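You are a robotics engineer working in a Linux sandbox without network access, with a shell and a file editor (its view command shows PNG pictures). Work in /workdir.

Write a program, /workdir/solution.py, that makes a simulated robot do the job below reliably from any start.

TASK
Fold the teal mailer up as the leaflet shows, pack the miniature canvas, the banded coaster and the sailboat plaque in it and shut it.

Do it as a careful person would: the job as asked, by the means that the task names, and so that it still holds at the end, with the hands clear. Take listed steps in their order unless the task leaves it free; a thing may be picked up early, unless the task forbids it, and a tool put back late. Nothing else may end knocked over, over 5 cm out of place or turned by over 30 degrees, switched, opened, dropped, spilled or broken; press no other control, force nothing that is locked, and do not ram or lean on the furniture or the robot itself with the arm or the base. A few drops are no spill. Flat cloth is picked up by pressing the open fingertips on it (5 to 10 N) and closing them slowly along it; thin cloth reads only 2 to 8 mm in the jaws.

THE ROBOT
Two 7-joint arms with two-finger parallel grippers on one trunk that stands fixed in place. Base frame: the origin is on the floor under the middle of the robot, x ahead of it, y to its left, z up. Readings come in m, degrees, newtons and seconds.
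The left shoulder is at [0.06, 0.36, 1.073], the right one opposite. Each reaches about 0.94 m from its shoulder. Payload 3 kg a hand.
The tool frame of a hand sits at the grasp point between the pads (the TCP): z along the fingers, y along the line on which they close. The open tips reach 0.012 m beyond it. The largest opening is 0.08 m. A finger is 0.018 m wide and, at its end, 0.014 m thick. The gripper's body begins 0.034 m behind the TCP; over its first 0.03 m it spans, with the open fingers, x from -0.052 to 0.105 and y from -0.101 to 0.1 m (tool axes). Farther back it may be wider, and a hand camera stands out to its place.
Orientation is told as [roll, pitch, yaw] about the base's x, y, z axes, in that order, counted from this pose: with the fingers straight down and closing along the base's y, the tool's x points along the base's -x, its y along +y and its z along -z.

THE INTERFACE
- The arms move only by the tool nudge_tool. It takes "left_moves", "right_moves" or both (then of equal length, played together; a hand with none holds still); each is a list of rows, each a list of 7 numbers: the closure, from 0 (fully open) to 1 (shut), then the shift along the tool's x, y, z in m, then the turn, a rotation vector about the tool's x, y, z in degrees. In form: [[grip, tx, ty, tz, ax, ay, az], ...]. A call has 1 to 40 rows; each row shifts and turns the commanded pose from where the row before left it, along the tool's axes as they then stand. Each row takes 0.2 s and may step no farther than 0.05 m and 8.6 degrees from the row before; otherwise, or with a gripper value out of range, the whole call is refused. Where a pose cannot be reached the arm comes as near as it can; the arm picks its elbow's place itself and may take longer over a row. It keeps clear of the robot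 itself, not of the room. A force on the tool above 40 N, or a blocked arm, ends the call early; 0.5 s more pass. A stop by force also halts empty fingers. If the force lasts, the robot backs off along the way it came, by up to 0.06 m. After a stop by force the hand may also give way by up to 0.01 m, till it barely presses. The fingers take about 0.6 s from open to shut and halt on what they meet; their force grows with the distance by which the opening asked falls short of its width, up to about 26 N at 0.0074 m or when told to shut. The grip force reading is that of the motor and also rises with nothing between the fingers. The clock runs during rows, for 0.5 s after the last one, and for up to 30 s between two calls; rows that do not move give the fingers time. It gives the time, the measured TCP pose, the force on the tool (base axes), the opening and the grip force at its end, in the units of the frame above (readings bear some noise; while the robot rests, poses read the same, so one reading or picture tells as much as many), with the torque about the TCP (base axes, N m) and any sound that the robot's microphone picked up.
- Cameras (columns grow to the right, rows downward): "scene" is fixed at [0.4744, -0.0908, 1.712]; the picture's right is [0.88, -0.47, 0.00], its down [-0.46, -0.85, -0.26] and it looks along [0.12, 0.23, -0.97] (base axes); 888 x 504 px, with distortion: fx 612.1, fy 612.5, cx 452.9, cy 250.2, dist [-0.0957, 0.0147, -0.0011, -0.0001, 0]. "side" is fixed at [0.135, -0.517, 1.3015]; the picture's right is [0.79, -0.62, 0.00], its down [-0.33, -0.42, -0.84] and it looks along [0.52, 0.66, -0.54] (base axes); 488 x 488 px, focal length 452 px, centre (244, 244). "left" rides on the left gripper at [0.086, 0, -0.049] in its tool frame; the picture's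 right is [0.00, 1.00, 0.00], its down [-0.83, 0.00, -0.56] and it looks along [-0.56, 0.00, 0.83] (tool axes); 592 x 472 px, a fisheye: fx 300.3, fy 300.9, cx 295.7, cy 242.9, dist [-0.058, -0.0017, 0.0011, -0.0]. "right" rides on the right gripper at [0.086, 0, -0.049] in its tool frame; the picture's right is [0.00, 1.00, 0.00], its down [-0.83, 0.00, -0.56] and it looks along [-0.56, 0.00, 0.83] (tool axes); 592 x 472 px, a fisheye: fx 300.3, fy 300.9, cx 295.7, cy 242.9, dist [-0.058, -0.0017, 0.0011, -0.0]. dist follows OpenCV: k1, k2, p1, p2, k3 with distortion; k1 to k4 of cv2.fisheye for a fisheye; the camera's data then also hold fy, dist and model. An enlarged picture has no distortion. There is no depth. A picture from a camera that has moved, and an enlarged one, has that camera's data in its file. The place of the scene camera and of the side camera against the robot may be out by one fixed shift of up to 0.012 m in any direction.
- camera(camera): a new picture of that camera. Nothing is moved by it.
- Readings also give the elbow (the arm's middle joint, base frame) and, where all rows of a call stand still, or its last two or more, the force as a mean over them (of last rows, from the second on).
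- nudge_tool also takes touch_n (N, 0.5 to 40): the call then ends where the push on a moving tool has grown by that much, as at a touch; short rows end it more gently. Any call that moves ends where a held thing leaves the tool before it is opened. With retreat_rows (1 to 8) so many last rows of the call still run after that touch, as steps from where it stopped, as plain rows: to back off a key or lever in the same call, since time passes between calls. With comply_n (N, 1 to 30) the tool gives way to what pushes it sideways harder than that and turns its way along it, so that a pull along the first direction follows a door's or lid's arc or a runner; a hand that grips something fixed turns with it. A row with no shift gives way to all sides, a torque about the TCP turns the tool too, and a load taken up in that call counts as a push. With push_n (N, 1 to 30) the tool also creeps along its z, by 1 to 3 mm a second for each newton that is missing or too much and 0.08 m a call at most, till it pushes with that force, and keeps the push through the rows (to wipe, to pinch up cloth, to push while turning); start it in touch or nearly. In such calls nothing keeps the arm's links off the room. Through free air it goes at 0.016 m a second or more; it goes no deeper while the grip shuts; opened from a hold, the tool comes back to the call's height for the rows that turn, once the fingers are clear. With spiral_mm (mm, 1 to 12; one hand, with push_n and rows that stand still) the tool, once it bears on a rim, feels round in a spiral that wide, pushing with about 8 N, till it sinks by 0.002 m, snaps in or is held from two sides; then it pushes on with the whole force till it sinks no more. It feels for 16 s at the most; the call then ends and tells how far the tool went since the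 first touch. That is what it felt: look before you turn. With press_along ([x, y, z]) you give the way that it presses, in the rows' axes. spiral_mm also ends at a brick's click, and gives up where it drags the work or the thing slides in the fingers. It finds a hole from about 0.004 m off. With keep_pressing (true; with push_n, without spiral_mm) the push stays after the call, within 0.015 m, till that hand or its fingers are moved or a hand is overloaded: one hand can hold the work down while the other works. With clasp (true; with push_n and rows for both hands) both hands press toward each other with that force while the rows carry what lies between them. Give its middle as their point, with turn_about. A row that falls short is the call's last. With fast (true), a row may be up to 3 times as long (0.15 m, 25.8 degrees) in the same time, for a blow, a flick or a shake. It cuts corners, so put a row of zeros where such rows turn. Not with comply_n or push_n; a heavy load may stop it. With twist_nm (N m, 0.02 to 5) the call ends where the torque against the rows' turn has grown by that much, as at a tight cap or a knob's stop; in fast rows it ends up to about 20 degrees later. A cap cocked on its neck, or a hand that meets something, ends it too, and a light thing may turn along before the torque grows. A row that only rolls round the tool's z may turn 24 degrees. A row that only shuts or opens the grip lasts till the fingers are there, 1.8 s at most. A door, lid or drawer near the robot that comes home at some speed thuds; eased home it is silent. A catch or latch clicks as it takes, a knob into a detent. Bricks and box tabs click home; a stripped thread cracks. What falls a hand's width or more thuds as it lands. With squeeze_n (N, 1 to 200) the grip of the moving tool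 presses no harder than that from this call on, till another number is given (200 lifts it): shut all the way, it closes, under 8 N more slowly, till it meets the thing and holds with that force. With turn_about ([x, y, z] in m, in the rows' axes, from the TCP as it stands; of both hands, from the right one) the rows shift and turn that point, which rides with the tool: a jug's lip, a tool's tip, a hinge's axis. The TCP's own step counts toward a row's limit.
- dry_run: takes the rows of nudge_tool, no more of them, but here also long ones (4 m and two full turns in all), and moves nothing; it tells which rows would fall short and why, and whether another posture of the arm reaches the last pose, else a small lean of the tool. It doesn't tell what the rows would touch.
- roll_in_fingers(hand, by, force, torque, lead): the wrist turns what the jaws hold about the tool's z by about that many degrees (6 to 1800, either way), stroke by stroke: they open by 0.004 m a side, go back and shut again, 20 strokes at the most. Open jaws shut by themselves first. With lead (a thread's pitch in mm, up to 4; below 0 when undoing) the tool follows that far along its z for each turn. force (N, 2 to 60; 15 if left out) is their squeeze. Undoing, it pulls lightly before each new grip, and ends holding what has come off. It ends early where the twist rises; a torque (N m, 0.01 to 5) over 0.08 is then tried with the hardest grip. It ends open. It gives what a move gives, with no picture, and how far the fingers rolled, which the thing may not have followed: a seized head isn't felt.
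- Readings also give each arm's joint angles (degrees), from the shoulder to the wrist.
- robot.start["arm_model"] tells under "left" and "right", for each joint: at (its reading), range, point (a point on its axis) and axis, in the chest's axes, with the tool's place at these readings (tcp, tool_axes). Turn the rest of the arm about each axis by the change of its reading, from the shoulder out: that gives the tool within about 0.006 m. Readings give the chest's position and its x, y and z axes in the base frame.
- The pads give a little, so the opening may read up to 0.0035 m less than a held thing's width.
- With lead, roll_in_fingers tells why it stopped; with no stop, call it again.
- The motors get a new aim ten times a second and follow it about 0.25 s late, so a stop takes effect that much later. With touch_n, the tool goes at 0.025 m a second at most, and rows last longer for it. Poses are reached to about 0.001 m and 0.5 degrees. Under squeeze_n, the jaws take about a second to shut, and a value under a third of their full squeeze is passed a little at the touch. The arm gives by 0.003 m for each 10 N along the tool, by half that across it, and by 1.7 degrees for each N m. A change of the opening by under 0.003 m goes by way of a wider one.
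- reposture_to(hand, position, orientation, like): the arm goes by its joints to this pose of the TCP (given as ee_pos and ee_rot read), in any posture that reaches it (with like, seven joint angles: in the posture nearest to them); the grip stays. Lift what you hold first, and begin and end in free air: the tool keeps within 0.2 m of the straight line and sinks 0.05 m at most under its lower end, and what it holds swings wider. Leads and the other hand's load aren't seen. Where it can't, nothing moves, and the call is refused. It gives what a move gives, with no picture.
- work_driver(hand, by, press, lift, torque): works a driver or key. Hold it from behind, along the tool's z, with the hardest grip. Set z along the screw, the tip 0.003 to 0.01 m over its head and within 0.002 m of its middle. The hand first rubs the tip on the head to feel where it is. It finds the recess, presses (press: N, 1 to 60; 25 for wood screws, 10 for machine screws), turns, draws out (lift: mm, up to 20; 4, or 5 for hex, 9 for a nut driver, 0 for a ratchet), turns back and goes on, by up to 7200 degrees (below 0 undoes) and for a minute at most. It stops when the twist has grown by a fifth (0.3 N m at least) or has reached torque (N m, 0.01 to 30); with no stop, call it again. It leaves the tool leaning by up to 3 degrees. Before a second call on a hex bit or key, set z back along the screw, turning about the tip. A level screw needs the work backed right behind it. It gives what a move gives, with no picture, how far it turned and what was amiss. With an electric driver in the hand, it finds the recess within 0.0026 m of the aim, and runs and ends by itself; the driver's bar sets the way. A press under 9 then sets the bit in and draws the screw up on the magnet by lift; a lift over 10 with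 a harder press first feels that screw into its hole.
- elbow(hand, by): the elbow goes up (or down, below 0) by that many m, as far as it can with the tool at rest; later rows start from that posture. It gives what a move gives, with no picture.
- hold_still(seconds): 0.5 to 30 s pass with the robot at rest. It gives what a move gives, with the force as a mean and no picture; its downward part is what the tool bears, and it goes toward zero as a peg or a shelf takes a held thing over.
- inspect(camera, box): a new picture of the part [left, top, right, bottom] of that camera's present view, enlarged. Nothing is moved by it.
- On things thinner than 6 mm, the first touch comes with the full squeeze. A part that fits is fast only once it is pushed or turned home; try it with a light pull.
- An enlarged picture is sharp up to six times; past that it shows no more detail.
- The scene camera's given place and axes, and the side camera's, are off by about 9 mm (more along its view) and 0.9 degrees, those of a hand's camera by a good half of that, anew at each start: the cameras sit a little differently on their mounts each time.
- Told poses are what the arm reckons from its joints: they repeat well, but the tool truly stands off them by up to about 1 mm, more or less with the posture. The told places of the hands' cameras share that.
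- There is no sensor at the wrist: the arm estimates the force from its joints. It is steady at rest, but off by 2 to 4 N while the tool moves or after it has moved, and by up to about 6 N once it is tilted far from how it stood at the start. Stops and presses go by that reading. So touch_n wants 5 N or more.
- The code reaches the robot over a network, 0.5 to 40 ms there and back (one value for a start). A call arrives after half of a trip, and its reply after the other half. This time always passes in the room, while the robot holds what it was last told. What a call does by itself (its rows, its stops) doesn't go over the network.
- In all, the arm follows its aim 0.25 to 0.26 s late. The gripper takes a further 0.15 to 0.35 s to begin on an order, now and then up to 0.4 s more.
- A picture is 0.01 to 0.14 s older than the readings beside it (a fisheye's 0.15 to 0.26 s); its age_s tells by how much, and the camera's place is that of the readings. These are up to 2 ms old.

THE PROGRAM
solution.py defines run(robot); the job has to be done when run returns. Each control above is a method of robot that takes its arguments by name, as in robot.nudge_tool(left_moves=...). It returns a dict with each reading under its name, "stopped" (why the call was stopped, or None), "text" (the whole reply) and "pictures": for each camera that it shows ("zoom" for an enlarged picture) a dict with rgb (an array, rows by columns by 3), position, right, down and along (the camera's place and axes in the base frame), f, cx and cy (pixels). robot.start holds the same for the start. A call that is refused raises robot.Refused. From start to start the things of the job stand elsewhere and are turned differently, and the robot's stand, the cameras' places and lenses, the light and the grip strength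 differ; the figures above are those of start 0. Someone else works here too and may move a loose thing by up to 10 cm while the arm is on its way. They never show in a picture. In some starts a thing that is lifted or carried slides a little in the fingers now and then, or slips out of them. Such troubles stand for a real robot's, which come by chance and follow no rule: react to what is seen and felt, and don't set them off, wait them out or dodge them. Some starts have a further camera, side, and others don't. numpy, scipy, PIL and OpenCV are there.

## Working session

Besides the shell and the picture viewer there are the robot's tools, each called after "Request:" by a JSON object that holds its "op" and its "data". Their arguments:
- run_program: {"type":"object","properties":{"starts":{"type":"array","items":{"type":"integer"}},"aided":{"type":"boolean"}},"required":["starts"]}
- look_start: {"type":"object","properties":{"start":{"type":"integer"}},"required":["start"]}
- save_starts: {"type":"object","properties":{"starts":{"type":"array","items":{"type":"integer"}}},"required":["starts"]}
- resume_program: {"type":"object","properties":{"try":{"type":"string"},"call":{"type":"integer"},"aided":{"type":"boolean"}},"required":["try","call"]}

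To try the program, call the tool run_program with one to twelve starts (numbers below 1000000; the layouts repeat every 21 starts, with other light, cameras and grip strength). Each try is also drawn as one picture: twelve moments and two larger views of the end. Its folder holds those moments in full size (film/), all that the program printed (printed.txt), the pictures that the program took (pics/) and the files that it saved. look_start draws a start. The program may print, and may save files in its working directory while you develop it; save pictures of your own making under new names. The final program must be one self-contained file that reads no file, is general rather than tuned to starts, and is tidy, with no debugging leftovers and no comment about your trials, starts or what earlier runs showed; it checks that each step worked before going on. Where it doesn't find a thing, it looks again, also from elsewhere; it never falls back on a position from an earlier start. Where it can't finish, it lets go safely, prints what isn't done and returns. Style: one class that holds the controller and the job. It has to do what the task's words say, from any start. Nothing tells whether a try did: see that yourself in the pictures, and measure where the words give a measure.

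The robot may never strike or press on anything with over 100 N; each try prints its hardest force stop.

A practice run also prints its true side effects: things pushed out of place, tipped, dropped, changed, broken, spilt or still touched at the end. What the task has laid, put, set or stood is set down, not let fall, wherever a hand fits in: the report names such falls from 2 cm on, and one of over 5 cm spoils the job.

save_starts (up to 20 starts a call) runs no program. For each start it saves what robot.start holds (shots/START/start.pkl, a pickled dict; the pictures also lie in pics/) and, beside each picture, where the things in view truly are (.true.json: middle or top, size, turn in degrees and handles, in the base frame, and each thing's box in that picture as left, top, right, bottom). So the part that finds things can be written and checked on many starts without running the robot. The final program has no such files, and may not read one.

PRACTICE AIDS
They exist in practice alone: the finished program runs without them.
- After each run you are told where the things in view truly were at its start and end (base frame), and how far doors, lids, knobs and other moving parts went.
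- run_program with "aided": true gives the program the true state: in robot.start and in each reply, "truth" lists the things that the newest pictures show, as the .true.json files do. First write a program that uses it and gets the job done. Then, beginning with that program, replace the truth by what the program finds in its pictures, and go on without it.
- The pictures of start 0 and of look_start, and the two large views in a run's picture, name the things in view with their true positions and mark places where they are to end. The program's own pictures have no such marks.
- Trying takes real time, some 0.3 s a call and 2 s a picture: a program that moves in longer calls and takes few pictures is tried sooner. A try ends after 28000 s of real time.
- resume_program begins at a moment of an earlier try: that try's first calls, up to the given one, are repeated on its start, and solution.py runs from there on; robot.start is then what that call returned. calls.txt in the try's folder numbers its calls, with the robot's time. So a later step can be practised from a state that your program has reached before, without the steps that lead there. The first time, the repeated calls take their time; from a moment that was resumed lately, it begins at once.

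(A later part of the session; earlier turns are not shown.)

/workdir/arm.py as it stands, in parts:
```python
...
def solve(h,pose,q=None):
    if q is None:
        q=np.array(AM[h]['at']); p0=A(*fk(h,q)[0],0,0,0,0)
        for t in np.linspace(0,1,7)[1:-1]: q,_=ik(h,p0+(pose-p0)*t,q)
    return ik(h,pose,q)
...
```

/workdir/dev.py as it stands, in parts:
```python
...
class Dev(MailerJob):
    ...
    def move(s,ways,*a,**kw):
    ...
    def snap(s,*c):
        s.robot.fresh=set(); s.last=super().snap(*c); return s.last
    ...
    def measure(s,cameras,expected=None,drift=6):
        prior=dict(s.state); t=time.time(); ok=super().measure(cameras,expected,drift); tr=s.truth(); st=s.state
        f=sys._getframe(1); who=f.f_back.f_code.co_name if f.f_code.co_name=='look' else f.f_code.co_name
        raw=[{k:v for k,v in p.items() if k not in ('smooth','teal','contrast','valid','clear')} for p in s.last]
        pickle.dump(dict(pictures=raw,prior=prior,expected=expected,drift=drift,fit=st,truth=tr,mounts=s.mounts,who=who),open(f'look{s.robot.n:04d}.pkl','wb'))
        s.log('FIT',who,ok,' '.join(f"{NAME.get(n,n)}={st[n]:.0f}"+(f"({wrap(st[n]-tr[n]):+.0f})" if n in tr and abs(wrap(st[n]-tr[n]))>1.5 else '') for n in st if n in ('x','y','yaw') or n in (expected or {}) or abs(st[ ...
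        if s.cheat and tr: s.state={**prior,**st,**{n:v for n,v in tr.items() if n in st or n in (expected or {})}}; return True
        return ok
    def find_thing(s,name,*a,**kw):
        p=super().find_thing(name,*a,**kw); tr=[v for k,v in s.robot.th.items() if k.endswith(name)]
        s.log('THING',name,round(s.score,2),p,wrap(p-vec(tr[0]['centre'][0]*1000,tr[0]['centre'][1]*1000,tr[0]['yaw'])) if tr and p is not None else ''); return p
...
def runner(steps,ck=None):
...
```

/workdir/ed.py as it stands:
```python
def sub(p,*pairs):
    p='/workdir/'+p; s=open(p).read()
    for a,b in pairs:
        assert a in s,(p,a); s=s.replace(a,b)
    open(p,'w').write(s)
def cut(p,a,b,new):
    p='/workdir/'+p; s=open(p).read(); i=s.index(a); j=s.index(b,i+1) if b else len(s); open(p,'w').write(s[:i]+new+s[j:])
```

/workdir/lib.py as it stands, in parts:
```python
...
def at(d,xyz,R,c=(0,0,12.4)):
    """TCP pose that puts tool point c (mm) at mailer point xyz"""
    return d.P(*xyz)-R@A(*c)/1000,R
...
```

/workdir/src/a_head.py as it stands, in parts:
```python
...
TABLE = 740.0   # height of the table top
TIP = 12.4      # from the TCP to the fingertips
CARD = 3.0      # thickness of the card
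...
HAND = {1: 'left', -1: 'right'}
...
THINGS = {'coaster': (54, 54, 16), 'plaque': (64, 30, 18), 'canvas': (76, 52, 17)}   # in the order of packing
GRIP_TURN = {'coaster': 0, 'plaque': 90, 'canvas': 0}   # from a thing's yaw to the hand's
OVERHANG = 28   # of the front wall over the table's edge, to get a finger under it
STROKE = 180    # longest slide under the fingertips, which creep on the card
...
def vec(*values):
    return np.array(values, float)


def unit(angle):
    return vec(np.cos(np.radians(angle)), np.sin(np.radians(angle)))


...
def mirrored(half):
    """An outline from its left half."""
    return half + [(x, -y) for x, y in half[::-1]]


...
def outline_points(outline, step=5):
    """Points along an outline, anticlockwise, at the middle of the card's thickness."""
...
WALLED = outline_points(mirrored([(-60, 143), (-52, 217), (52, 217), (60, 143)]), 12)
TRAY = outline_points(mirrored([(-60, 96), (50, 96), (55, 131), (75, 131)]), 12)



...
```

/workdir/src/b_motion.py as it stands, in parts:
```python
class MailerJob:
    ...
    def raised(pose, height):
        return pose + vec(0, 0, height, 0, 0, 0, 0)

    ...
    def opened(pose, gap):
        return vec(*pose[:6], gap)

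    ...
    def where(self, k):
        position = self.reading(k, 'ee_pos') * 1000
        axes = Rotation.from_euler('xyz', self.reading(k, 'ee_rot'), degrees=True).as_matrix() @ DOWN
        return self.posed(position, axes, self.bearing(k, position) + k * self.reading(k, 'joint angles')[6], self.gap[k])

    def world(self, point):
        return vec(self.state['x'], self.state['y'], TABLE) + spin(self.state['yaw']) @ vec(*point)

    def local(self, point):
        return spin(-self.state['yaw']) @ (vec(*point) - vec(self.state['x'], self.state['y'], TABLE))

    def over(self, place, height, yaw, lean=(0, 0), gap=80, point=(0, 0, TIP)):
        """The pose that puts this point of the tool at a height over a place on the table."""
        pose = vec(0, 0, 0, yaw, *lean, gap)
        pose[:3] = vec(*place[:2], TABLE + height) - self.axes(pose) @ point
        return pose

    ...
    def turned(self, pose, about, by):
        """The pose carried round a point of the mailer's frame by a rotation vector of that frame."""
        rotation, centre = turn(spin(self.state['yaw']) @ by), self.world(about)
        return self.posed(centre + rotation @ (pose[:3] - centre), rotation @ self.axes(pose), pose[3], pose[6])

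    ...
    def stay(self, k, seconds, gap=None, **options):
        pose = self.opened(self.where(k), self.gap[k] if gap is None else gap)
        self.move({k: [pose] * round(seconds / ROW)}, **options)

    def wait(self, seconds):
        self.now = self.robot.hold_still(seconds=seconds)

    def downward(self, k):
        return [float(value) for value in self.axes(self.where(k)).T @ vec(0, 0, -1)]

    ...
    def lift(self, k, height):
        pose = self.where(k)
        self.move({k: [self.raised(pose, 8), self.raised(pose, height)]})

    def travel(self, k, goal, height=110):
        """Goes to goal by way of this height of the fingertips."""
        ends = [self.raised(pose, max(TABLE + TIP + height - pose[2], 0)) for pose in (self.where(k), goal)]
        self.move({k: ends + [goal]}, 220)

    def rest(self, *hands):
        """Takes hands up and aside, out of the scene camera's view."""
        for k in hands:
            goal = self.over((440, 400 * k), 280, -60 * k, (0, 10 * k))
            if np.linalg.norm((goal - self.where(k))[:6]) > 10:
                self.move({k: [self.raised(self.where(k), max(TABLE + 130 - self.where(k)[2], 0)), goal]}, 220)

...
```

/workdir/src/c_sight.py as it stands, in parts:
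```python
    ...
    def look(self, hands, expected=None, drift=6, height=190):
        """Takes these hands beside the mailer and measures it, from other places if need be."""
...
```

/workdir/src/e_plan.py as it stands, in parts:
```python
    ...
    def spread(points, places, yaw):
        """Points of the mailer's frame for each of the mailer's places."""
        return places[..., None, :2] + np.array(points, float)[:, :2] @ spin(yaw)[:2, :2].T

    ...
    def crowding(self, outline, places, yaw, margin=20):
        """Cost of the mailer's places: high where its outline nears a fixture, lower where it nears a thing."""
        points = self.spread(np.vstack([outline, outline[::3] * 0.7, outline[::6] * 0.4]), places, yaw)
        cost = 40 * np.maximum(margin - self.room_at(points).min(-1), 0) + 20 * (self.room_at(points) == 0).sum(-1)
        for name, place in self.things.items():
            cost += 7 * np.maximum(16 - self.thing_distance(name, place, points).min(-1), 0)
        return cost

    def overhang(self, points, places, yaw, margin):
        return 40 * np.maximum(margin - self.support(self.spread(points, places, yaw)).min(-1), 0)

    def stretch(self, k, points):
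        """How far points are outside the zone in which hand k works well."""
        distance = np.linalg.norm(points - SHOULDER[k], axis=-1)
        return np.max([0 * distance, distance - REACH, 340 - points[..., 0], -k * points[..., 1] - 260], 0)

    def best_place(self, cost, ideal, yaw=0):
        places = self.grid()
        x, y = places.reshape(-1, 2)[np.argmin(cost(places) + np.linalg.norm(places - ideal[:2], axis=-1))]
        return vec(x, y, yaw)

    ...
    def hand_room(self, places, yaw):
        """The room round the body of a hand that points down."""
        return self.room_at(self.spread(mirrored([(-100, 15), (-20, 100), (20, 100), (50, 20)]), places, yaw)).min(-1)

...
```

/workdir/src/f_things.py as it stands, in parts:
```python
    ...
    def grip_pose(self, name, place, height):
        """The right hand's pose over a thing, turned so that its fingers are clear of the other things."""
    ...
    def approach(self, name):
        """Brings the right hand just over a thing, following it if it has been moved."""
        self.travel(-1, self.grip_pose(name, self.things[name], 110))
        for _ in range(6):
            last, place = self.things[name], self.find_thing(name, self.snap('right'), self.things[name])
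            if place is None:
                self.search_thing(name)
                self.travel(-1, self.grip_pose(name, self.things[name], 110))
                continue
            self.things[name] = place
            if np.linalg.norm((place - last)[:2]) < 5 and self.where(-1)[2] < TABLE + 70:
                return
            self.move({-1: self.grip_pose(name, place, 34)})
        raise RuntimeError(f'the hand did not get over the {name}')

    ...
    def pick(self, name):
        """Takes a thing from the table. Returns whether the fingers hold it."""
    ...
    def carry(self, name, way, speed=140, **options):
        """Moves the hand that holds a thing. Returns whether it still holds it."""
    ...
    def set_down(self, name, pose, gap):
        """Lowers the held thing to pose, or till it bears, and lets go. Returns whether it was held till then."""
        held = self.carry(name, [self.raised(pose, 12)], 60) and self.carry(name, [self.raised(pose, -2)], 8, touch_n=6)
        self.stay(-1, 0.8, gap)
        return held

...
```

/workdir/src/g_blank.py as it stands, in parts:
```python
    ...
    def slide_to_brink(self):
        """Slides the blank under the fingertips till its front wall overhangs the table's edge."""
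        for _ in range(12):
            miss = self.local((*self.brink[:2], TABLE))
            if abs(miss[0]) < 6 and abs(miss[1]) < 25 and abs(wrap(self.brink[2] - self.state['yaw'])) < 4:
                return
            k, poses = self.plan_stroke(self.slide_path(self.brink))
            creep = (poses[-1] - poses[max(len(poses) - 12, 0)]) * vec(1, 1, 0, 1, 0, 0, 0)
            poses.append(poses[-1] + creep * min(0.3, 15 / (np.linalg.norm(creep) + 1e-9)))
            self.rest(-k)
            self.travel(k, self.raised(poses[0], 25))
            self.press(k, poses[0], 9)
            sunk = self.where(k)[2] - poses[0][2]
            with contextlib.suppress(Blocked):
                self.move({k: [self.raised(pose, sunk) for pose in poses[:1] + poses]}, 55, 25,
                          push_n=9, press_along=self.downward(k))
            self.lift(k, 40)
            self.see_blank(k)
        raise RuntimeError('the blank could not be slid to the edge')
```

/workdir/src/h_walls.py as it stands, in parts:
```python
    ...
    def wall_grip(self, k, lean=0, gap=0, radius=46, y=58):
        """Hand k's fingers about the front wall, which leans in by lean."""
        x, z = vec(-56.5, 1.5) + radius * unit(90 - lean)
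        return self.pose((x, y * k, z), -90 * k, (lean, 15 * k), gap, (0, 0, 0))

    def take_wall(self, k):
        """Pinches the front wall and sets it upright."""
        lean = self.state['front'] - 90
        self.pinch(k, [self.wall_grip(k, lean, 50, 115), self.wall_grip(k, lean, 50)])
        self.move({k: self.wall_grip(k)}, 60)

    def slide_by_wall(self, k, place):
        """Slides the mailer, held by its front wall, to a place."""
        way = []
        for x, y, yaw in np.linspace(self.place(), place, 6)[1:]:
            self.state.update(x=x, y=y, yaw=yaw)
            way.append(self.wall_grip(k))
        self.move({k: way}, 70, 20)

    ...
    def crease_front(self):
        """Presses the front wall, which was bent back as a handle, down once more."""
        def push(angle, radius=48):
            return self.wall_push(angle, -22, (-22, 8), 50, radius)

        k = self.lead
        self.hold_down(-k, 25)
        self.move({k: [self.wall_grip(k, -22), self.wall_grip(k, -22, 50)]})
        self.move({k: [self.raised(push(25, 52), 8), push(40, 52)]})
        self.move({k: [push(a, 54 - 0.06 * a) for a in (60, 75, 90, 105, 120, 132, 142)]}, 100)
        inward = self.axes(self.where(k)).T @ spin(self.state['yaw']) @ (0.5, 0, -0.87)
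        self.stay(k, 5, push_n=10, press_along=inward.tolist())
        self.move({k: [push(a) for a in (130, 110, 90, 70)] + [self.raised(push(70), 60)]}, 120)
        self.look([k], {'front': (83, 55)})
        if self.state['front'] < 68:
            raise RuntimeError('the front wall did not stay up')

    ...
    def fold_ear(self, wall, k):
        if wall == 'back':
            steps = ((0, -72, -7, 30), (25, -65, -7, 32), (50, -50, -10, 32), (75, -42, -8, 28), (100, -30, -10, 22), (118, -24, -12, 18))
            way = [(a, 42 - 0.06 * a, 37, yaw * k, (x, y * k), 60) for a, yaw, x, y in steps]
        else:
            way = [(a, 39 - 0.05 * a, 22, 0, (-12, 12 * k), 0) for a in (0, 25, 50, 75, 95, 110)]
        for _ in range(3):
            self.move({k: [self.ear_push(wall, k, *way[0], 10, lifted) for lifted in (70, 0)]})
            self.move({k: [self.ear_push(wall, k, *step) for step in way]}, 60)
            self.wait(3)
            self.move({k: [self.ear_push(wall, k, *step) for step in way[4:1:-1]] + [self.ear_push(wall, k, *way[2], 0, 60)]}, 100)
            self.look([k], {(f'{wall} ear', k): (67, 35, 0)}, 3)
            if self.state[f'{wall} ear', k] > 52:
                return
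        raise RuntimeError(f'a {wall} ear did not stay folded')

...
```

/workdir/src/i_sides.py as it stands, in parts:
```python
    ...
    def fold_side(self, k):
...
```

```bash
cd /workdir; python3 - <<'E'
from ed import *
sub('src/h_walls.py',("            way = [(a, 39 - 0.05 * a, 22, 0, (-12, 12 * k), 0) for a in (0, 25, 50, 75, 95, 110)]\n",
"            steps = ((0, -24, 6), (25, -22, 14), (50, -16, 21), (75, -7, 24), (100, 2, 24), (122, 9, 22))\n            way = [(a, 41 - 0.04 * a, 35, 0, (x, y * k), 0) for a, x, y in steps]\n"),
("        self.look([k], {'front': (83, 55)})\n","        self.stay(-k, 1.2, push_n=16, keep_pressing=True, press_along=self.downward(-k))\n        self.look([k], {'front': (83, 55)})\n"))
sub('src/b_motion.py',("        self.move({k: [self.raised(pose, 8), self.raised(pose, height)]})","        with contextlib.suppress(Blocked):\n            self.move({k: self.raised(pose, 8)}, 40)\n        self.move({k: self.raised(pose, height)})"),
("max(TABLE + 130 - self.where(k)[2], 0)","max(TABLE + 240 - self.where(k)[2], 0)"))
sub('src/f_things.py',("self.travel(-1, self.grip_pose(name, self.things[name], 110))","self.travel(-1, self.grip_pose(name, self.things[name], 110), 240)"))
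sub('src/e_plan.py',("self.spread(mirrored([(-100, 15), (-20, 100), (20, 100), (50, 20)]), places, yaw)","self.spread(BODY, places, yaw)"))
sub('src/a_head.py',("(55, 131), (75, 131)]), 12)\n","(55, 131), (75, 131)]), 12)\nBODY = outline_points(mirrored([(-105, 15), (-20, 25), (-20, 100), (20, 100), (20, 25), (52, 20)]), 20)   # of a hand\n"),
("OVERHANG =","SPOTS = {'coaster': (7, -36), 'plaque': (-24, -30), 'canvas': (4, 37)}   # where they are set down in the tray\nOVERHANG ="))
E
cat > src/j_pack.py <<'E'

    # ------------------------------------------------------------------ packing

    def shift_tray(self, place):
        k = 1
        self.travel(k, self.wall_grip(k, 0, 50, 115), 150)
        self.take_wall(k)
        self.slide_by_wall(k, place)
        self.move({k: [self.wall_grip(k, 0, 40)] * 2 + [self.wall_grip(k, 0, 40, 125)]})
        self.look([k], {'front': (88,)})

    def make_room(self):
        """Slides the tray away from the things on the table if the hand could not get at one of them."""
        grips = [self.grip_pose(name, place, 0) for name, place in self.things.items()]
        hands = np.vstack([self.spread(BODY, grip, grip[3]) for grip in grips])

        def cramp(places):
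            inside = abs(hands - places[..., None, :] - (8, 0)) - (68, 131)
            return np.maximum(15 - inside.max(-1).min(-1), 0)

        if cramp(self.place()[:2]) > 5:
            self.shift_tray(self.best_place(
                lambda p: 20 * cramp(p) + self.crowding(TRAY, p, 0) + self.overhang(TRAY, p, 0, 0)
                + 40 * self.stretch(-1, p + (10, 60)) + 40 * np.maximum(430 - p[..., 0], 0), self.place()))
            self.rest(1)

    def in_tray(self, name):
        """Where a thing lies on the tray's floor, as the right hand's camera sees it; None if it does not."""
        for x, y in ((-5, 0), (10, -30), (10, 30)):
            self.move({-1: self.pose((x, y, 125), 0, (-8, 0), 80)})
            place = self.find_thing(name, self.snap('right'), self.world((0, 0, 0)), 70, CARD)
            if place is not None and (abs(self.local((*place[:2], TABLE))[:2]) < (50, 80)).all():
                return self.local((*place[:2], TABLE))[:2]
        return None

    def stow(self, name):
        """Carries the held thing low round the tray and sets it in. The hand leans so that its body clears the walls."""
        (x, y), width = SPOTS[name], THINGS[name][GRIP_TURN[name] == 0]
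        k, here = np.sign(y), self.where(-1)
        start = self.local(here[:3])
        way = [self.pose((-20, -190, 29), 0), self.pose((-20, -160, 72), 0)]
        if start[0] > -20:
            aside = self.over(self.world((start[0], min(start[1], -255), 0)), 29, here[3], gap=0)
            way = [aside, self.pose((-20, -255, 29), 0)] + way
        if not self.carry(name, way[:-1]):
            return False
        held = self.find_thing(name, self.snap('right'), self.where(-1), 20, 26)
        if held is not None:
            x -= np.clip(self.local((*held[:2], TABLE))[0] + 20, -8, 12)

        def spot(height, lean=12, inward=0, gap=0):
            return self.pose((x, y - inward * k, height), 0, (0, -lean * k), gap, (0, 0, TIP + 3))

        way = [way[-1], self.pose((min(x, 0), y, 72), 0)]
        if not (self.carry(name, way) and self.carry(name, [spot(60, 6, 3), spot(30, 12, 3)], 60)):
            return False
        self.set_down(name, spot(3.5 + width / 2 * np.sin(np.radians(12))), width + 8)
        self.move({-1: [spot(30, 12, 4, width + 8), spot(75, 6, 6, width + 8)]})
        return True

    def push_coaster(self, place):
        """Pushes the coaster to the back wall, which the hand's body keeps it from being set down at."""
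        def behind(x, height):
            return self.pose((x, place[1], height), 0, (0, 12))

        x = max(place[0] - 42, -42)
        self.move({-1: [behind(x, 85), behind(x, 40), behind(x, 12)]}, 100)
        self.move({-1: behind(-15, 12)}, 40)
        self.move({-1: [behind(-22, 14), behind(-22, 85)]})

    def pack(self, name):
        for _ in range(4):
            self.make_room()
            if not self.pick(name):
                continue
            if not self.stow(name):
                self.things[name][:2] = self.where(-1)[:2]
                self.stay(-1, 0.8, 60)
                self.lift(-1, 100)
                if abs(self.local(self.where(-1)[:3])[1]) > 170:
                    continue
            place = self.in_tray(name)
            if place is not None:
                if name == 'coaster' and place[0] < 17:
                    self.push_coaster(place)
                del self.things[name]
                return
        raise RuntimeError(f'the {name} could not be packed')

    def pack_all(self):
        self.rest(1, -1)
        pictures = self.snap('scene')
        for name, last in self.things.items():
            place = self.find_thing(name, pictures, last)
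            self.things[name] = last if place is None else place
        for name in THINGS:
            self.pack(name)
            self.measure(['right', 'scene'], drift=3)
E
cat > src/k_lid.py <<'E'

    # ------------------------------------------------------------------ the lid

    def tilt(self):
        """How far the lid leans over the tray."""
        return self.state['back'] + self.state['lid'] - 90

    def on_lid(self, tilt, up, ahead, y=0, back=None):
        """The point that lies up along the lid, at this tilt, and ahead of its inner face."""
        x, z = vec(56.6, 1.5) + 58 * unit(back or self.state['back']) + up * unit(90 + tilt) + ahead * unit(180 + tilt)
        return vec(x, y, z)

    def both(self, way, speed=180):
        self.move({k: way(k) for k in HAND}, speed)

    def bend_wings(self):
        """Both hands pinch the wings and start their creases."""
        def grip(k, angle, gap=0, out=0):
            pose = self.pose(self.on_lid(tilt, 74, 0, 114 * k), -90 * k, (0, 35 * k), gap, (0, 0, out))
            pose = self.turned(pose, self.on_lid(tilt, 74, 0, 82 * k), (0, 0, angle * k))
            return self.turned(pose, self.on_lid(tilt, 74, 0), (0, -tilt, 0))

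        tilt = self.tilt()
        self.both(lambda k: [grip(k, 0, 50, 70), grip(k, 0, 50)])
        self.both(lambda k: grip(k, 0))
        self.both(lambda k: [grip(k, angle) for angle in (15, 30, 42, 52)], 60)
        self.both(lambda k: [grip(k, 38), grip(k, 24)], 60)
        self.both(lambda k: [grip(k, 24, 30), grip(k, 24, 30, 45)], 60)

    def astride_lid(self, k, tilt, y, ahead, gap):
        """Hand k comes from the side, with its front pad this far ahead of the lid."""
        return self.pose(self.on_lid(tilt, 70, ahead - gap / 2, y * k), -90 * k, (0, 68 * k), gap)

    def let_go_wing(self, k, tilt):
        self.move({k: [self.astride_lid(k, tilt, *step) for step in ((52, 30, 40), (56, 60, 70), (56, 60, 70), (130, 60, 70))]}, 60)

    def clamp_wings(self, tilt):
        """The front fingers sweep the wings in; both hands then clamp them flat on the lid, which sets them square."""
        self.both(lambda k: [self.astride_lid(k, tilt, 150, 9, 58)] * 2)
        for step in ((130, 10, 58), (118, 25, 58), (102, 35, 58), (86, 37, 58), (71, 35, 58), (70, 27, 38), (60, 28, 34), (50, 27, 30)):
            self.both(lambda k: self.astride_lid(k, tilt, *step), 50)
        self.both(lambda k: [self.opened(self.astride_lid(k, tilt, 50, 4.5, 6), 0)] * 8, 50)

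    def astride_tuck(self, tilt, tuck, back=None):
        """The left hand's fingertips on the outside of lid and tuck flap, either side of their crease."""
        lean, down, along = 20 - 0.6 * tilt, -unit(90 + tilt), unit(90 + tilt + tuck)
        corner = self.on_lid(tilt, 109.4, 0, 0, back)[::2] - 1.5 * (down + along) / abs(np.linalg.det([down, along]))
        on_tuck, on_lid = np.linalg.solve(np.c_[along, -down], 40 * unit(180 - lean))
        x, z = corner + (on_tuck * along + on_lid * down) / 2
        return self.pose((x, 0, z), -90, (lean, 0), 40)

    def fold_tuck(self, tilt):
        """The left hand sweeps the tuck flap over, no farther than need be: its spring holds the lid shut."""
        def sweep(angle, radius, edge):
            up, ahead = radius * unit(angle) + 1.5 * unit(angle - 90)
            return self.pose(self.on_lid(tilt, 109.4 + up, ahead), -90, (15, 0), 40, (0, -20 - edge, TIP))

        self.move({1: [self.pose((40, 190, 210), -90, (0, 45), 40), self.pose((85, 110, 255), -90, (10, 15), 40),
                       self.raised(sweep(-15, 46, 14), 35), sweep(-12, 44, 14)]})
        self.move({1: [sweep(*step) for step in ((10, 44, 14), (35, 45, 14), (55, 45, 14), (75, 46, 14), (90, 35, 0), (100, 38, 0))]}, 60)
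        self.move({1: self.astride_tuck(tilt, 106)}, 30)

    def lower_lid(self):
        """Carries lid and tuck flap down into the tray and presses the lid home."""
        def pressing(tilt, lean):
            return self.pose(self.on_lid(tilt, 74, -1.5, 0, 88), -90, (lean, 0), 60, (0, 30, TIP))

        for tilt, tuck in ((8, 106), (15, 106), (30, 106), (45, 106), (58, 108), (64, 108), (71, 106)):
            self.move({1: self.astride_tuck(tilt, tuck, 88)}, 50)
        for tilt, lean in ((73, -8), (80, 3), (85, 8)):
            self.move({1: pressing(tilt, lean)}, 30)
        self.move({1: pressing(95, 8)}, 10, touch_n=15)
        self.wait(3)
        self.lift(1, 70)

    def shut(self):
        self.look([1, -1], height=220)
        if np.linalg.norm((self.place() - self.bench) * (1, 1, 6)) > 50:
            self.shift_tray(self.bench)
            self.look([1, -1], height=220)
        self.bend_wings()
        self.look([1, -1], {('wing', k): (23,) for k in HAND}, height=220)
        tilt = self.tilt()
        self.clamp_wings(tilt)
        self.let_go_wing(1, tilt)
        self.fold_tuck(tilt)
        self.let_go_wing(-1, tilt)
        self.move({-1: self.pose((0, -260, 180), 90, (0, -45), 70)})
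        self.lower_lid()
        self.state.update({'back': 90, 'tuck': 88, ('wing', 1): 95, ('wing', -1): 95})
        self.look([1, -1], {'lid': (90, 75, 55, 30)}, 15)
        if self.tilt() < 86:
            raise RuntimeError('the lid did not stay shut')
E
cat > solution.py <<'E'
import sys; sys.path.insert(0,'/workdir')
import dev
run=dev.runner(['survey','clear_way','slide_to_brink','raise_front','raise_back','crease_front','fold_ears','fold_side(-1)','fold_side(1)','pack_all','shut'])
E
python3 -c "import dev"
```

```text
(no output)
```

Request:
{"op": "run_program", "data": {"starts": [11,15], "aided": true}}

```text
start 11: the program ran to its end; ended at 379 s after 236 calls; force stops 0; side effects: none; picture: runs/099_start11/film.png
truly, at the start (base frame, m): teal mailer middle [0.391, 0.138, 0.741], turned -91.0 degrees; miniature canvas middle [0.67, -0.128, 0.748], turned -156.0 degrees; teal mailer inside top [0.395, 0.138, 0.743], turned -91.0 degrees; banded coaster middle [0.64, -0.042, 0.748], turned 84.0 degrees; sailboat plaque middle [0.455, -0.146, 0.749], turned 91.0 degrees; teal mailer left back ear middle [0.478, 0.251, 0.741], turned to 0.0 degrees (shut 90.0, open 0.0); teal mailer left lid wing middle [0.564, 0.238, 0.741], turned to 0.0 degrees (shut 90.0, open 0.0); teal mailer left wall top middle [0.394, 0.293, 0.741], turned to 0.0 degrees (shut 90.0, open 0.0); teal mailer left outer wall middle [0.394, 0.261, 0.741], turned to -0.0 degrees (shut 90.0, open 0.0); teal mailer left inner wall middle [0.395, 0.325, 0.741], turned to 0.0 degrees (shut 90.0, open 0.0); teal mailer back wall middle [0.476, 0.136, 0.741], turned to -0.0 degrees (shut 90.0, open 0.0); teal mailer lid middle [0.56, 0.134, 0.741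], turned to -0.0 degrees (shut 90.0, open 0.0); holed disc middle [0.535, 0.459, 0.75], turned -90.0 degrees; teal mailer tuck flap middle [0.64, 0.132, 0.741], turned to -0.0 degrees (shut 90.0, open 0.0); top knob middle [0.37, 0.464, 0.76], turned -90.0 degrees; teal mailer left front ear middle [0.309, 0.255, 0.741], turned to -0.0 degrees (shut 90.0, open 0.0)
truly, at the end (base frame, m): teal mailer middle [0.489, 0.127, 0.741], turned -85.0 degrees; miniature canvas middle [0.67, -0.128, 0.748], turned -156.0 degrees; teal mailer inside top [0.493, 0.128, 0.743], turned -85.0 degrees; banded coaster middle [0.64, -0.042, 0.748], turned 84.0 degrees; sailboat plaque middle [0.455, -0.146, 0.749], turned 91.0 degrees; teal mailer left lid wing middle [0.553, 0.237, 0.854], turned to -0.0 degrees (shut 90.0, open 0.0); teal mailer right lid wing middle [0.571, 0.032, 0.854], turned to 4.9 degrees (shut 90.0, open 0.0); teal mailer left inner wall middle [0.475, 0.273, 0.781], turned to 1.3 degrees (shut 90.0, open 0.0); teal mailer right wall top middle [0.497, 0.038, 0.8], turned to 80.7 degrees (shut 90.0, open 0.0); teal mailer right front ear middle [0.466, 0.035, 0.769], turned to 89.5 degrees (shut 90.0, open 0.0); teal mailer right outer wall middle [0.497, 0.034, 0.771], turned to 89.6 degrees (shut 90.0, open 0.0); teal mailer right inner wall middle [0.497, 0.041, 0.772], turned to 98.5 degrees (shut 90.0, open 0.0); teal mailer left front ear middle [0.447, 0.222, 0.769], turned to 71.4 degrees (shut 90.0, open 0.0); teal mailer left wall top middle [0.475, 0.278, 0.749], turned to 92.6 degrees (shut 90.0, open 0.0); teal mailer left back ear middle [0.516, 0.231, 0.772], turned to 65.9 degrees (shut 90.0, open 0.0); teal mailer right back ear middle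 [0.532, 0.041, 0.772], turned to 89.6 degrees (shut 90.0, open 0.0)
truly, parts that move: teal mailer left back ear turns from 90 (shut) to 0 (open) degrees: 0 at the start, -0.2 to 118.3 on the way, 65.9 at the end; teal mailer left lid wing turns from 90 (shut) to 0 (open) degrees: 0 at the start, 0 to 0.1 on the way, -0 at the end; teal mailer left wall top turns from 90 (shut) to 0 (open) degrees: 0 at the start, -0.7 to 157.4 on the way, 92.6 at the end; teal mailer left outer wall turns from 90 (shut) to 0 (open) degrees: -0 at the start, -3.4 to 16.2 on the way, 4.2 at the end; teal mailer left inner wall turns from 90 (shut) to 0 (open) degrees: 0 at the start, -1.6 to 9.8 on the way, 1.3 at the end; teal mailer back wall turns from 90 (shut) to 0 (open) degrees: -0 at the start, -0 to 90.4 on the way, 83.2 at the end; teal mailer lid turns from 90 (shut) to 0 (open) degrees: -0 at the start, -4.8 to 3.3 on the way, -4.8 at the end; teal mailer tuck flap turns from 90 (shut) to 0 (open) degrees: -0 at the start, -0 to 0.2 on the way, 0.2 at the end
FAILED fold_side(1) 379 RuntimeError('a side wall did not latch')

start 15: the program ran to its end; ended at 357 s after 222 calls; force stops 0; side effects: mailer left side is still touched; mailer left inner is still touched; picture: runs/099_start15/film.png
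truly, at the start (base frame, m): teal mailer middle [0.627, 0.126, 0.741], turned -135.0 degrees; miniature canvas middle [0.643, -0.197, 0.748], turned -137.0 degrees; teal mailer inside top [0.63, 0.124, 0.743], turned -135.0 degrees; banded coaster middle [0.539, -0.149, 0.748], turned 45.0 degrees; sailboat plaque middle [0.46, -0.086, 0.749], turned 117.0 degrees; teal mailer front wall middle [0.567, 0.187, 0.741], turned to 0.0 degrees (shut 90.0, open 0.0); teal mailer left front ear middle [0.648, 0.267, 0.741], turned to -0.0 degrees (shut 90.0, open 0.0); teal mailer left outer wall middle [0.713, 0.213, 0.741], turned to -0.0 degrees (shut 90.0, open 0.0); teal mailer right front ear middle [0.486, 0.104, 0.741], turned to -0.0 degrees (shut 90.0, open 0.0); teal mailer left wall top middle [0.736, 0.236, 0.741], turned to 0.0 degrees (shut 90.0, open 0.0); teal mailer left inner wall middle [0.759, 0.259, 0.741], turned to 0.0 degrees (shut 90.0, open 0.0); teal mailer right outer wall middle [0.541, 0.04, 0.741], turned to -0.0 degrees (shut 90.0, open 0.0); teal mailer back wall middle [0.688, 0.066, 0.741], turned to -0.0 degrees (shut 90.0, open 0.0); teal mailer right lid wing middle [0.675, -0.067, 0.741], turned to 0.0 degrees (shut 90.0, open 0.0); teal mailer left back ear middle [0.768, 0.148, 0.741], turned to 0.0 degrees (shut 90.0, open 0.0); teal mailer right wall top middle [0.518, 0.017, 0.741], turned to 0.0 degrees (shut 90.0, open 0.0)
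truly, at the end (base frame, m): teal mailer middle [0.685, 0.08, 0.741], turned -91.0 degrees; miniature canvas middle [0.643, -0.197, 0.748], turned -137.0 degrees; teal mailer inside top [0.689, 0.08, 0.743], turned -91.0 degrees; banded coaster middle [0.539, -0.149, 0.748], turned 45.0 degrees; sailboat plaque middle [0.46, -0.086, 0.749], turned 117.0 degrees; teal mailer left inner wall middle [0.687, 0.158, 0.772], turned to 69.4 degrees (shut 90.0, open 0.0); teal mailer left outer wall middle [0.687, 0.174, 0.771], turned to 89.0 degrees (shut 90.0, open 0.0); teal mailer left wall top middle [0.687, 0.171, 0.799], turned to 92.8 degrees (shut 90.0, open 0.0); teal mailer left front ear middle [0.655, 0.171, 0.769], turned to 89.4 degrees (shut 90.0, open 0.0); teal mailer left back ear middle [0.721, 0.169, 0.771], turned to 89.4 degrees (shut 90.0, open 0.0); teal mailer right wall top middle [0.683, -0.01, 0.8], turned to 78.2 degrees (shut 90.0, open 0.0); teal mailer right front ear middle [0.651, -0.01, 0.769], turned to 89.5 degrees (shut 90.0, open 0.0); teal mailer right inner wall middle [0.683, -0.007, 0.772], turned to 101.0 degrees (shut 90.0, open 0.0); teal mailer right outer wall middle [0.683, -0.014, 0.771], turned to 89.6 degrees (shut 90.0, open 0.0); teal mailer front wall middle [0.628, 0.081, 0.77], turned to 89.7 degrees (shut 90.0, open 0.0); teal mailer left lid wing middle [0.754, 0.182, 0.855], turned to 0.1 degrees (shut 90.0, open 0.0)
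truly, parts that move: teal mailer front wall turns from 90 (shut) to 0 (open) degrees: 0 at the start, -37.4 to 139.1 on the way, 89.7 at the end; teal mailer left front ear turns from 90 (shut) to 0 (open) degrees: -0 at the start, -7.3 to 131.5 on the way, 89.4 at the end; teal mailer left outer wall turns from 90 (shut) to 0 (open) degrees: -0 at the start, -1.7 to 89 on the way, 89 at the end; teal mailer right front ear turns from 90 (shut) to 0 (open) degrees: -0 at the start, -6.2 to 131.1 on the way, 89.5 at the end; teal mailer left wall top turns from 90 (shut) to 0 (open) degrees: 0 at the start, -0.4 to 97.8 on the way, 92.8 at the end; teal mailer left inner wall turns from 90 (shut) to 0 (open) degrees: 0 at the start, -9.4 to 69.4 on the way, 69.4 at the end; teal mailer right outer wall turns from 90 (shut) to 0 (open) degrees: -0 at the start, -0.7 to 90.5 on the way, 89.6 at the end; teal mailer back wall turns from 90 (shut) to 0 (open) degrees: -0 at the start, -0 to 91.1 on the way, 82.8 at the end
FAILED fold_side(1) 357 Blocked('a pose was out of reach')
```

```bash
cd /workdir; ls runs | tail -4; cat src/i_sides.py; cat lg.sh
```

```text
098_start11
098_start15
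099_start11
099_start15

    # ------------------------------------------------------------------ side walls

    def rolled(self, pose, k, angle):
        """The pose carried along as side k of the mailer is tipped up."""
        return self.turned(pose, (0, -93 * k, 0), (angle * k, 0, 0))

    def flap_grip(self, k, outer, inner, gap=0, out=0):
        """Hand k's fingers about the end of the inner wall; outer and inner are the two walls' slopes."""
        y, z = vec(93.3, 1.5) + 58 * unit(outer) + 6.8 * unit((outer + inner) / 2) + (48 + out) * unit(inner)
        return self.pose((0, y * k, z), 0, (0, (90 - inner) * k), gap, (0, 0, 0))

    def raise_side(self, k):
        """The other hand tips the mailer, so that hand k can pinch side k's flap and carry it upright."""
        tip = 16
        self.take_wall(-k)
        hold = self.wall_grip(-k)
        near, at = [self.rolled(self.flap_grip(k, 0, 16, 60, out), k, tip) for out in (45, 0)]
        self.move({k: self.raised(near, 30), -k: self.rolled(hold, k, tip)}, 120)
        self.move({k: near}, 80)
        self.move({k: at}, 80)
        self.pinch(k, [at])
        steps = ((15, 38, 9), (30, 55, 0), (50, 72, 0), (70, 85, 0), (88, 92, 0))
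        self.move({k: [self.rolled(self.flap_grip(k, outer, inner), k, tip) for outer, inner, tip in steps],
                   -k: [self.rolled(hold, k, tip) for _, _, tip in steps]}, 60)
        self.wait(3)
        self.move({k: [self.flap_grip(k, 70, 75), self.flap_grip(k, 55, 58)]}, 60)
        self.move({k: self.flap_grip(k, 55, 58, 40)})
        self.move({k: self.flap_grip(k, 50, 55, 50, 45)}, 60)

    def roll_over(self, k):
        """One finger pushes the inner wall over the ears, the other one then holds the outer wall up."""
        def leading(y, z, gap=50):
            return self.pose((0, y * k, z), 0, (-6, 30 * k), gap, (0, -k * (gap / 2 + 14), TIP))

        self.move({k: [leading(215, 105), leading(200, 58)]})
        for pose in (leading(165, 68), leading(130, 84), leading(95, 92), leading(68, 86), leading(48, 70, 42),
                     self.outer_pad(k, 42, 9, 38)):
            self.move({k: pose}, 60)

    def outer_pad(self, k, height, lean, gap):
        return self.pose((0, 96 * k, height), 0, (-5, lean * k), gap, (0, k * gap / 2, TIP))

    def hold_back_wall(self, k):
        """A fingertip on the top edge of side k's back ear draws the back wall upright and holds it."""
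        def ear_top(angle, up=0):
            corner, _, _, _ = self.ear_axes('back', k, 0)
            cos, sin = unit(self.state['back ear', k])
            x, z = 47.3 * unit(angle) + 41 * sin * unit(angle + 90)
            return self.pose(corner + (x, 41 * cos * k, z + up), 0, (-27, 22 * k))

        start = self.state['back']
        self.move({k: [ear_top(start, 50), ear_top(start, 8)]}, 100)
        if not self.move({k: ear_top(start, -8)}, 8, touch_n=5):
            raise RuntimeError('the finger missed the ear')
        touch = self.where(k) - ear_top(start)
        angles = [start] * 3 + list(np.linspace(start, 90, 6)[1:]) + [90] * 4
        self.move({k: [touch + ear_top(angle) for angle in angles]}, 25,
                  push_n=8, press_along=self.downward(k), keep_pressing=True)

    def latch(self, k):
        """Squeezes the doubled wall and presses it down with the palm till its tabs click into the slots."""
        self.stay(k, 1, 0, squeeze_n=200)
        self.stay(k, 1.2, squeeze_n=7)
        for force in (22, 26, 30):
            self.stay(k, 3, push_n=force)
            if 'click' in self.now['text']:
                break
        self.move({k: [self.opened(self.raised(self.where(k), 3), 30)] * 2}, squeeze_n=200)
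        self.lift(k, 70)

    def fold_side(self, k):
        def astride(height, gap):
            return self.pose((0, 90 * k, height), 0, (-3, 0), gap)

        first = ('outer', -k) not in self.state
        self.raise_side(k)
        self.state.update({'front': 90, ('rim', k): 4, ('inner', k): 3})
        self.move({k: self.viewpoint(k)})
        self.look([k], {('outer', k): (50, 25)}, 4)
        self.roll_over(k)
        self.state.update({('outer', k): 88, ('rim', k): 70, ('inner', k): 75, ('front ear', k): 90, ('back ear', k): 90})
        if first:
            self.move({-k: [self.wall_grip(-k, -5, 40)] * 2 + [self.wall_grip(-k, -5, 40, 125)]})
            self.look([-k], {'back': (self.state['back'], 80), ('rim', k): (70,), ('inner', k): (75,)}, 4)
            self.hold_back_wall(-k)
        for pose in (self.outer_pad(k, 44, 4, 26), astride(44, 20), astride(24, 20)):
            self.move({k: pose}, 25)
        if first:
            self.stay(k, 1, 0)
            self.lift(-k, 60)
        else:
            self.move({-k: [self.wall_grip(-k, 0, 40)] * 2 + [self.wall_grip(-k, 0, 40, 125)]})
        self.latch(k)
        self.state.update({'front': 87, 'back': 83, ('outer', k): 90, ('rim', k): 83, ('inner', k): 97})
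        self.look([1, -1], {('outer', k): (90, 60), ('rim', k): (83, 55), ('inner', k): (97, 60)})
        if self.state['outer', k] < 84:
            raise RuntimeError('a side wall did not latch')
#!/bin/bash
# lg.sh RUN [n]: fits and stops, then the last n lines
f=/workdir/runs/$1/log.txt; grep -E "FIT|PLAN|limit|reach|blocked" $f | grep -v "^ " | sed 's/ q\[[^]]*\]//g' | tail -${3:-100} | cut -c1-230; echo ...; grep "^\[" $f | tail -${2:-0} | cut -c1-230
```

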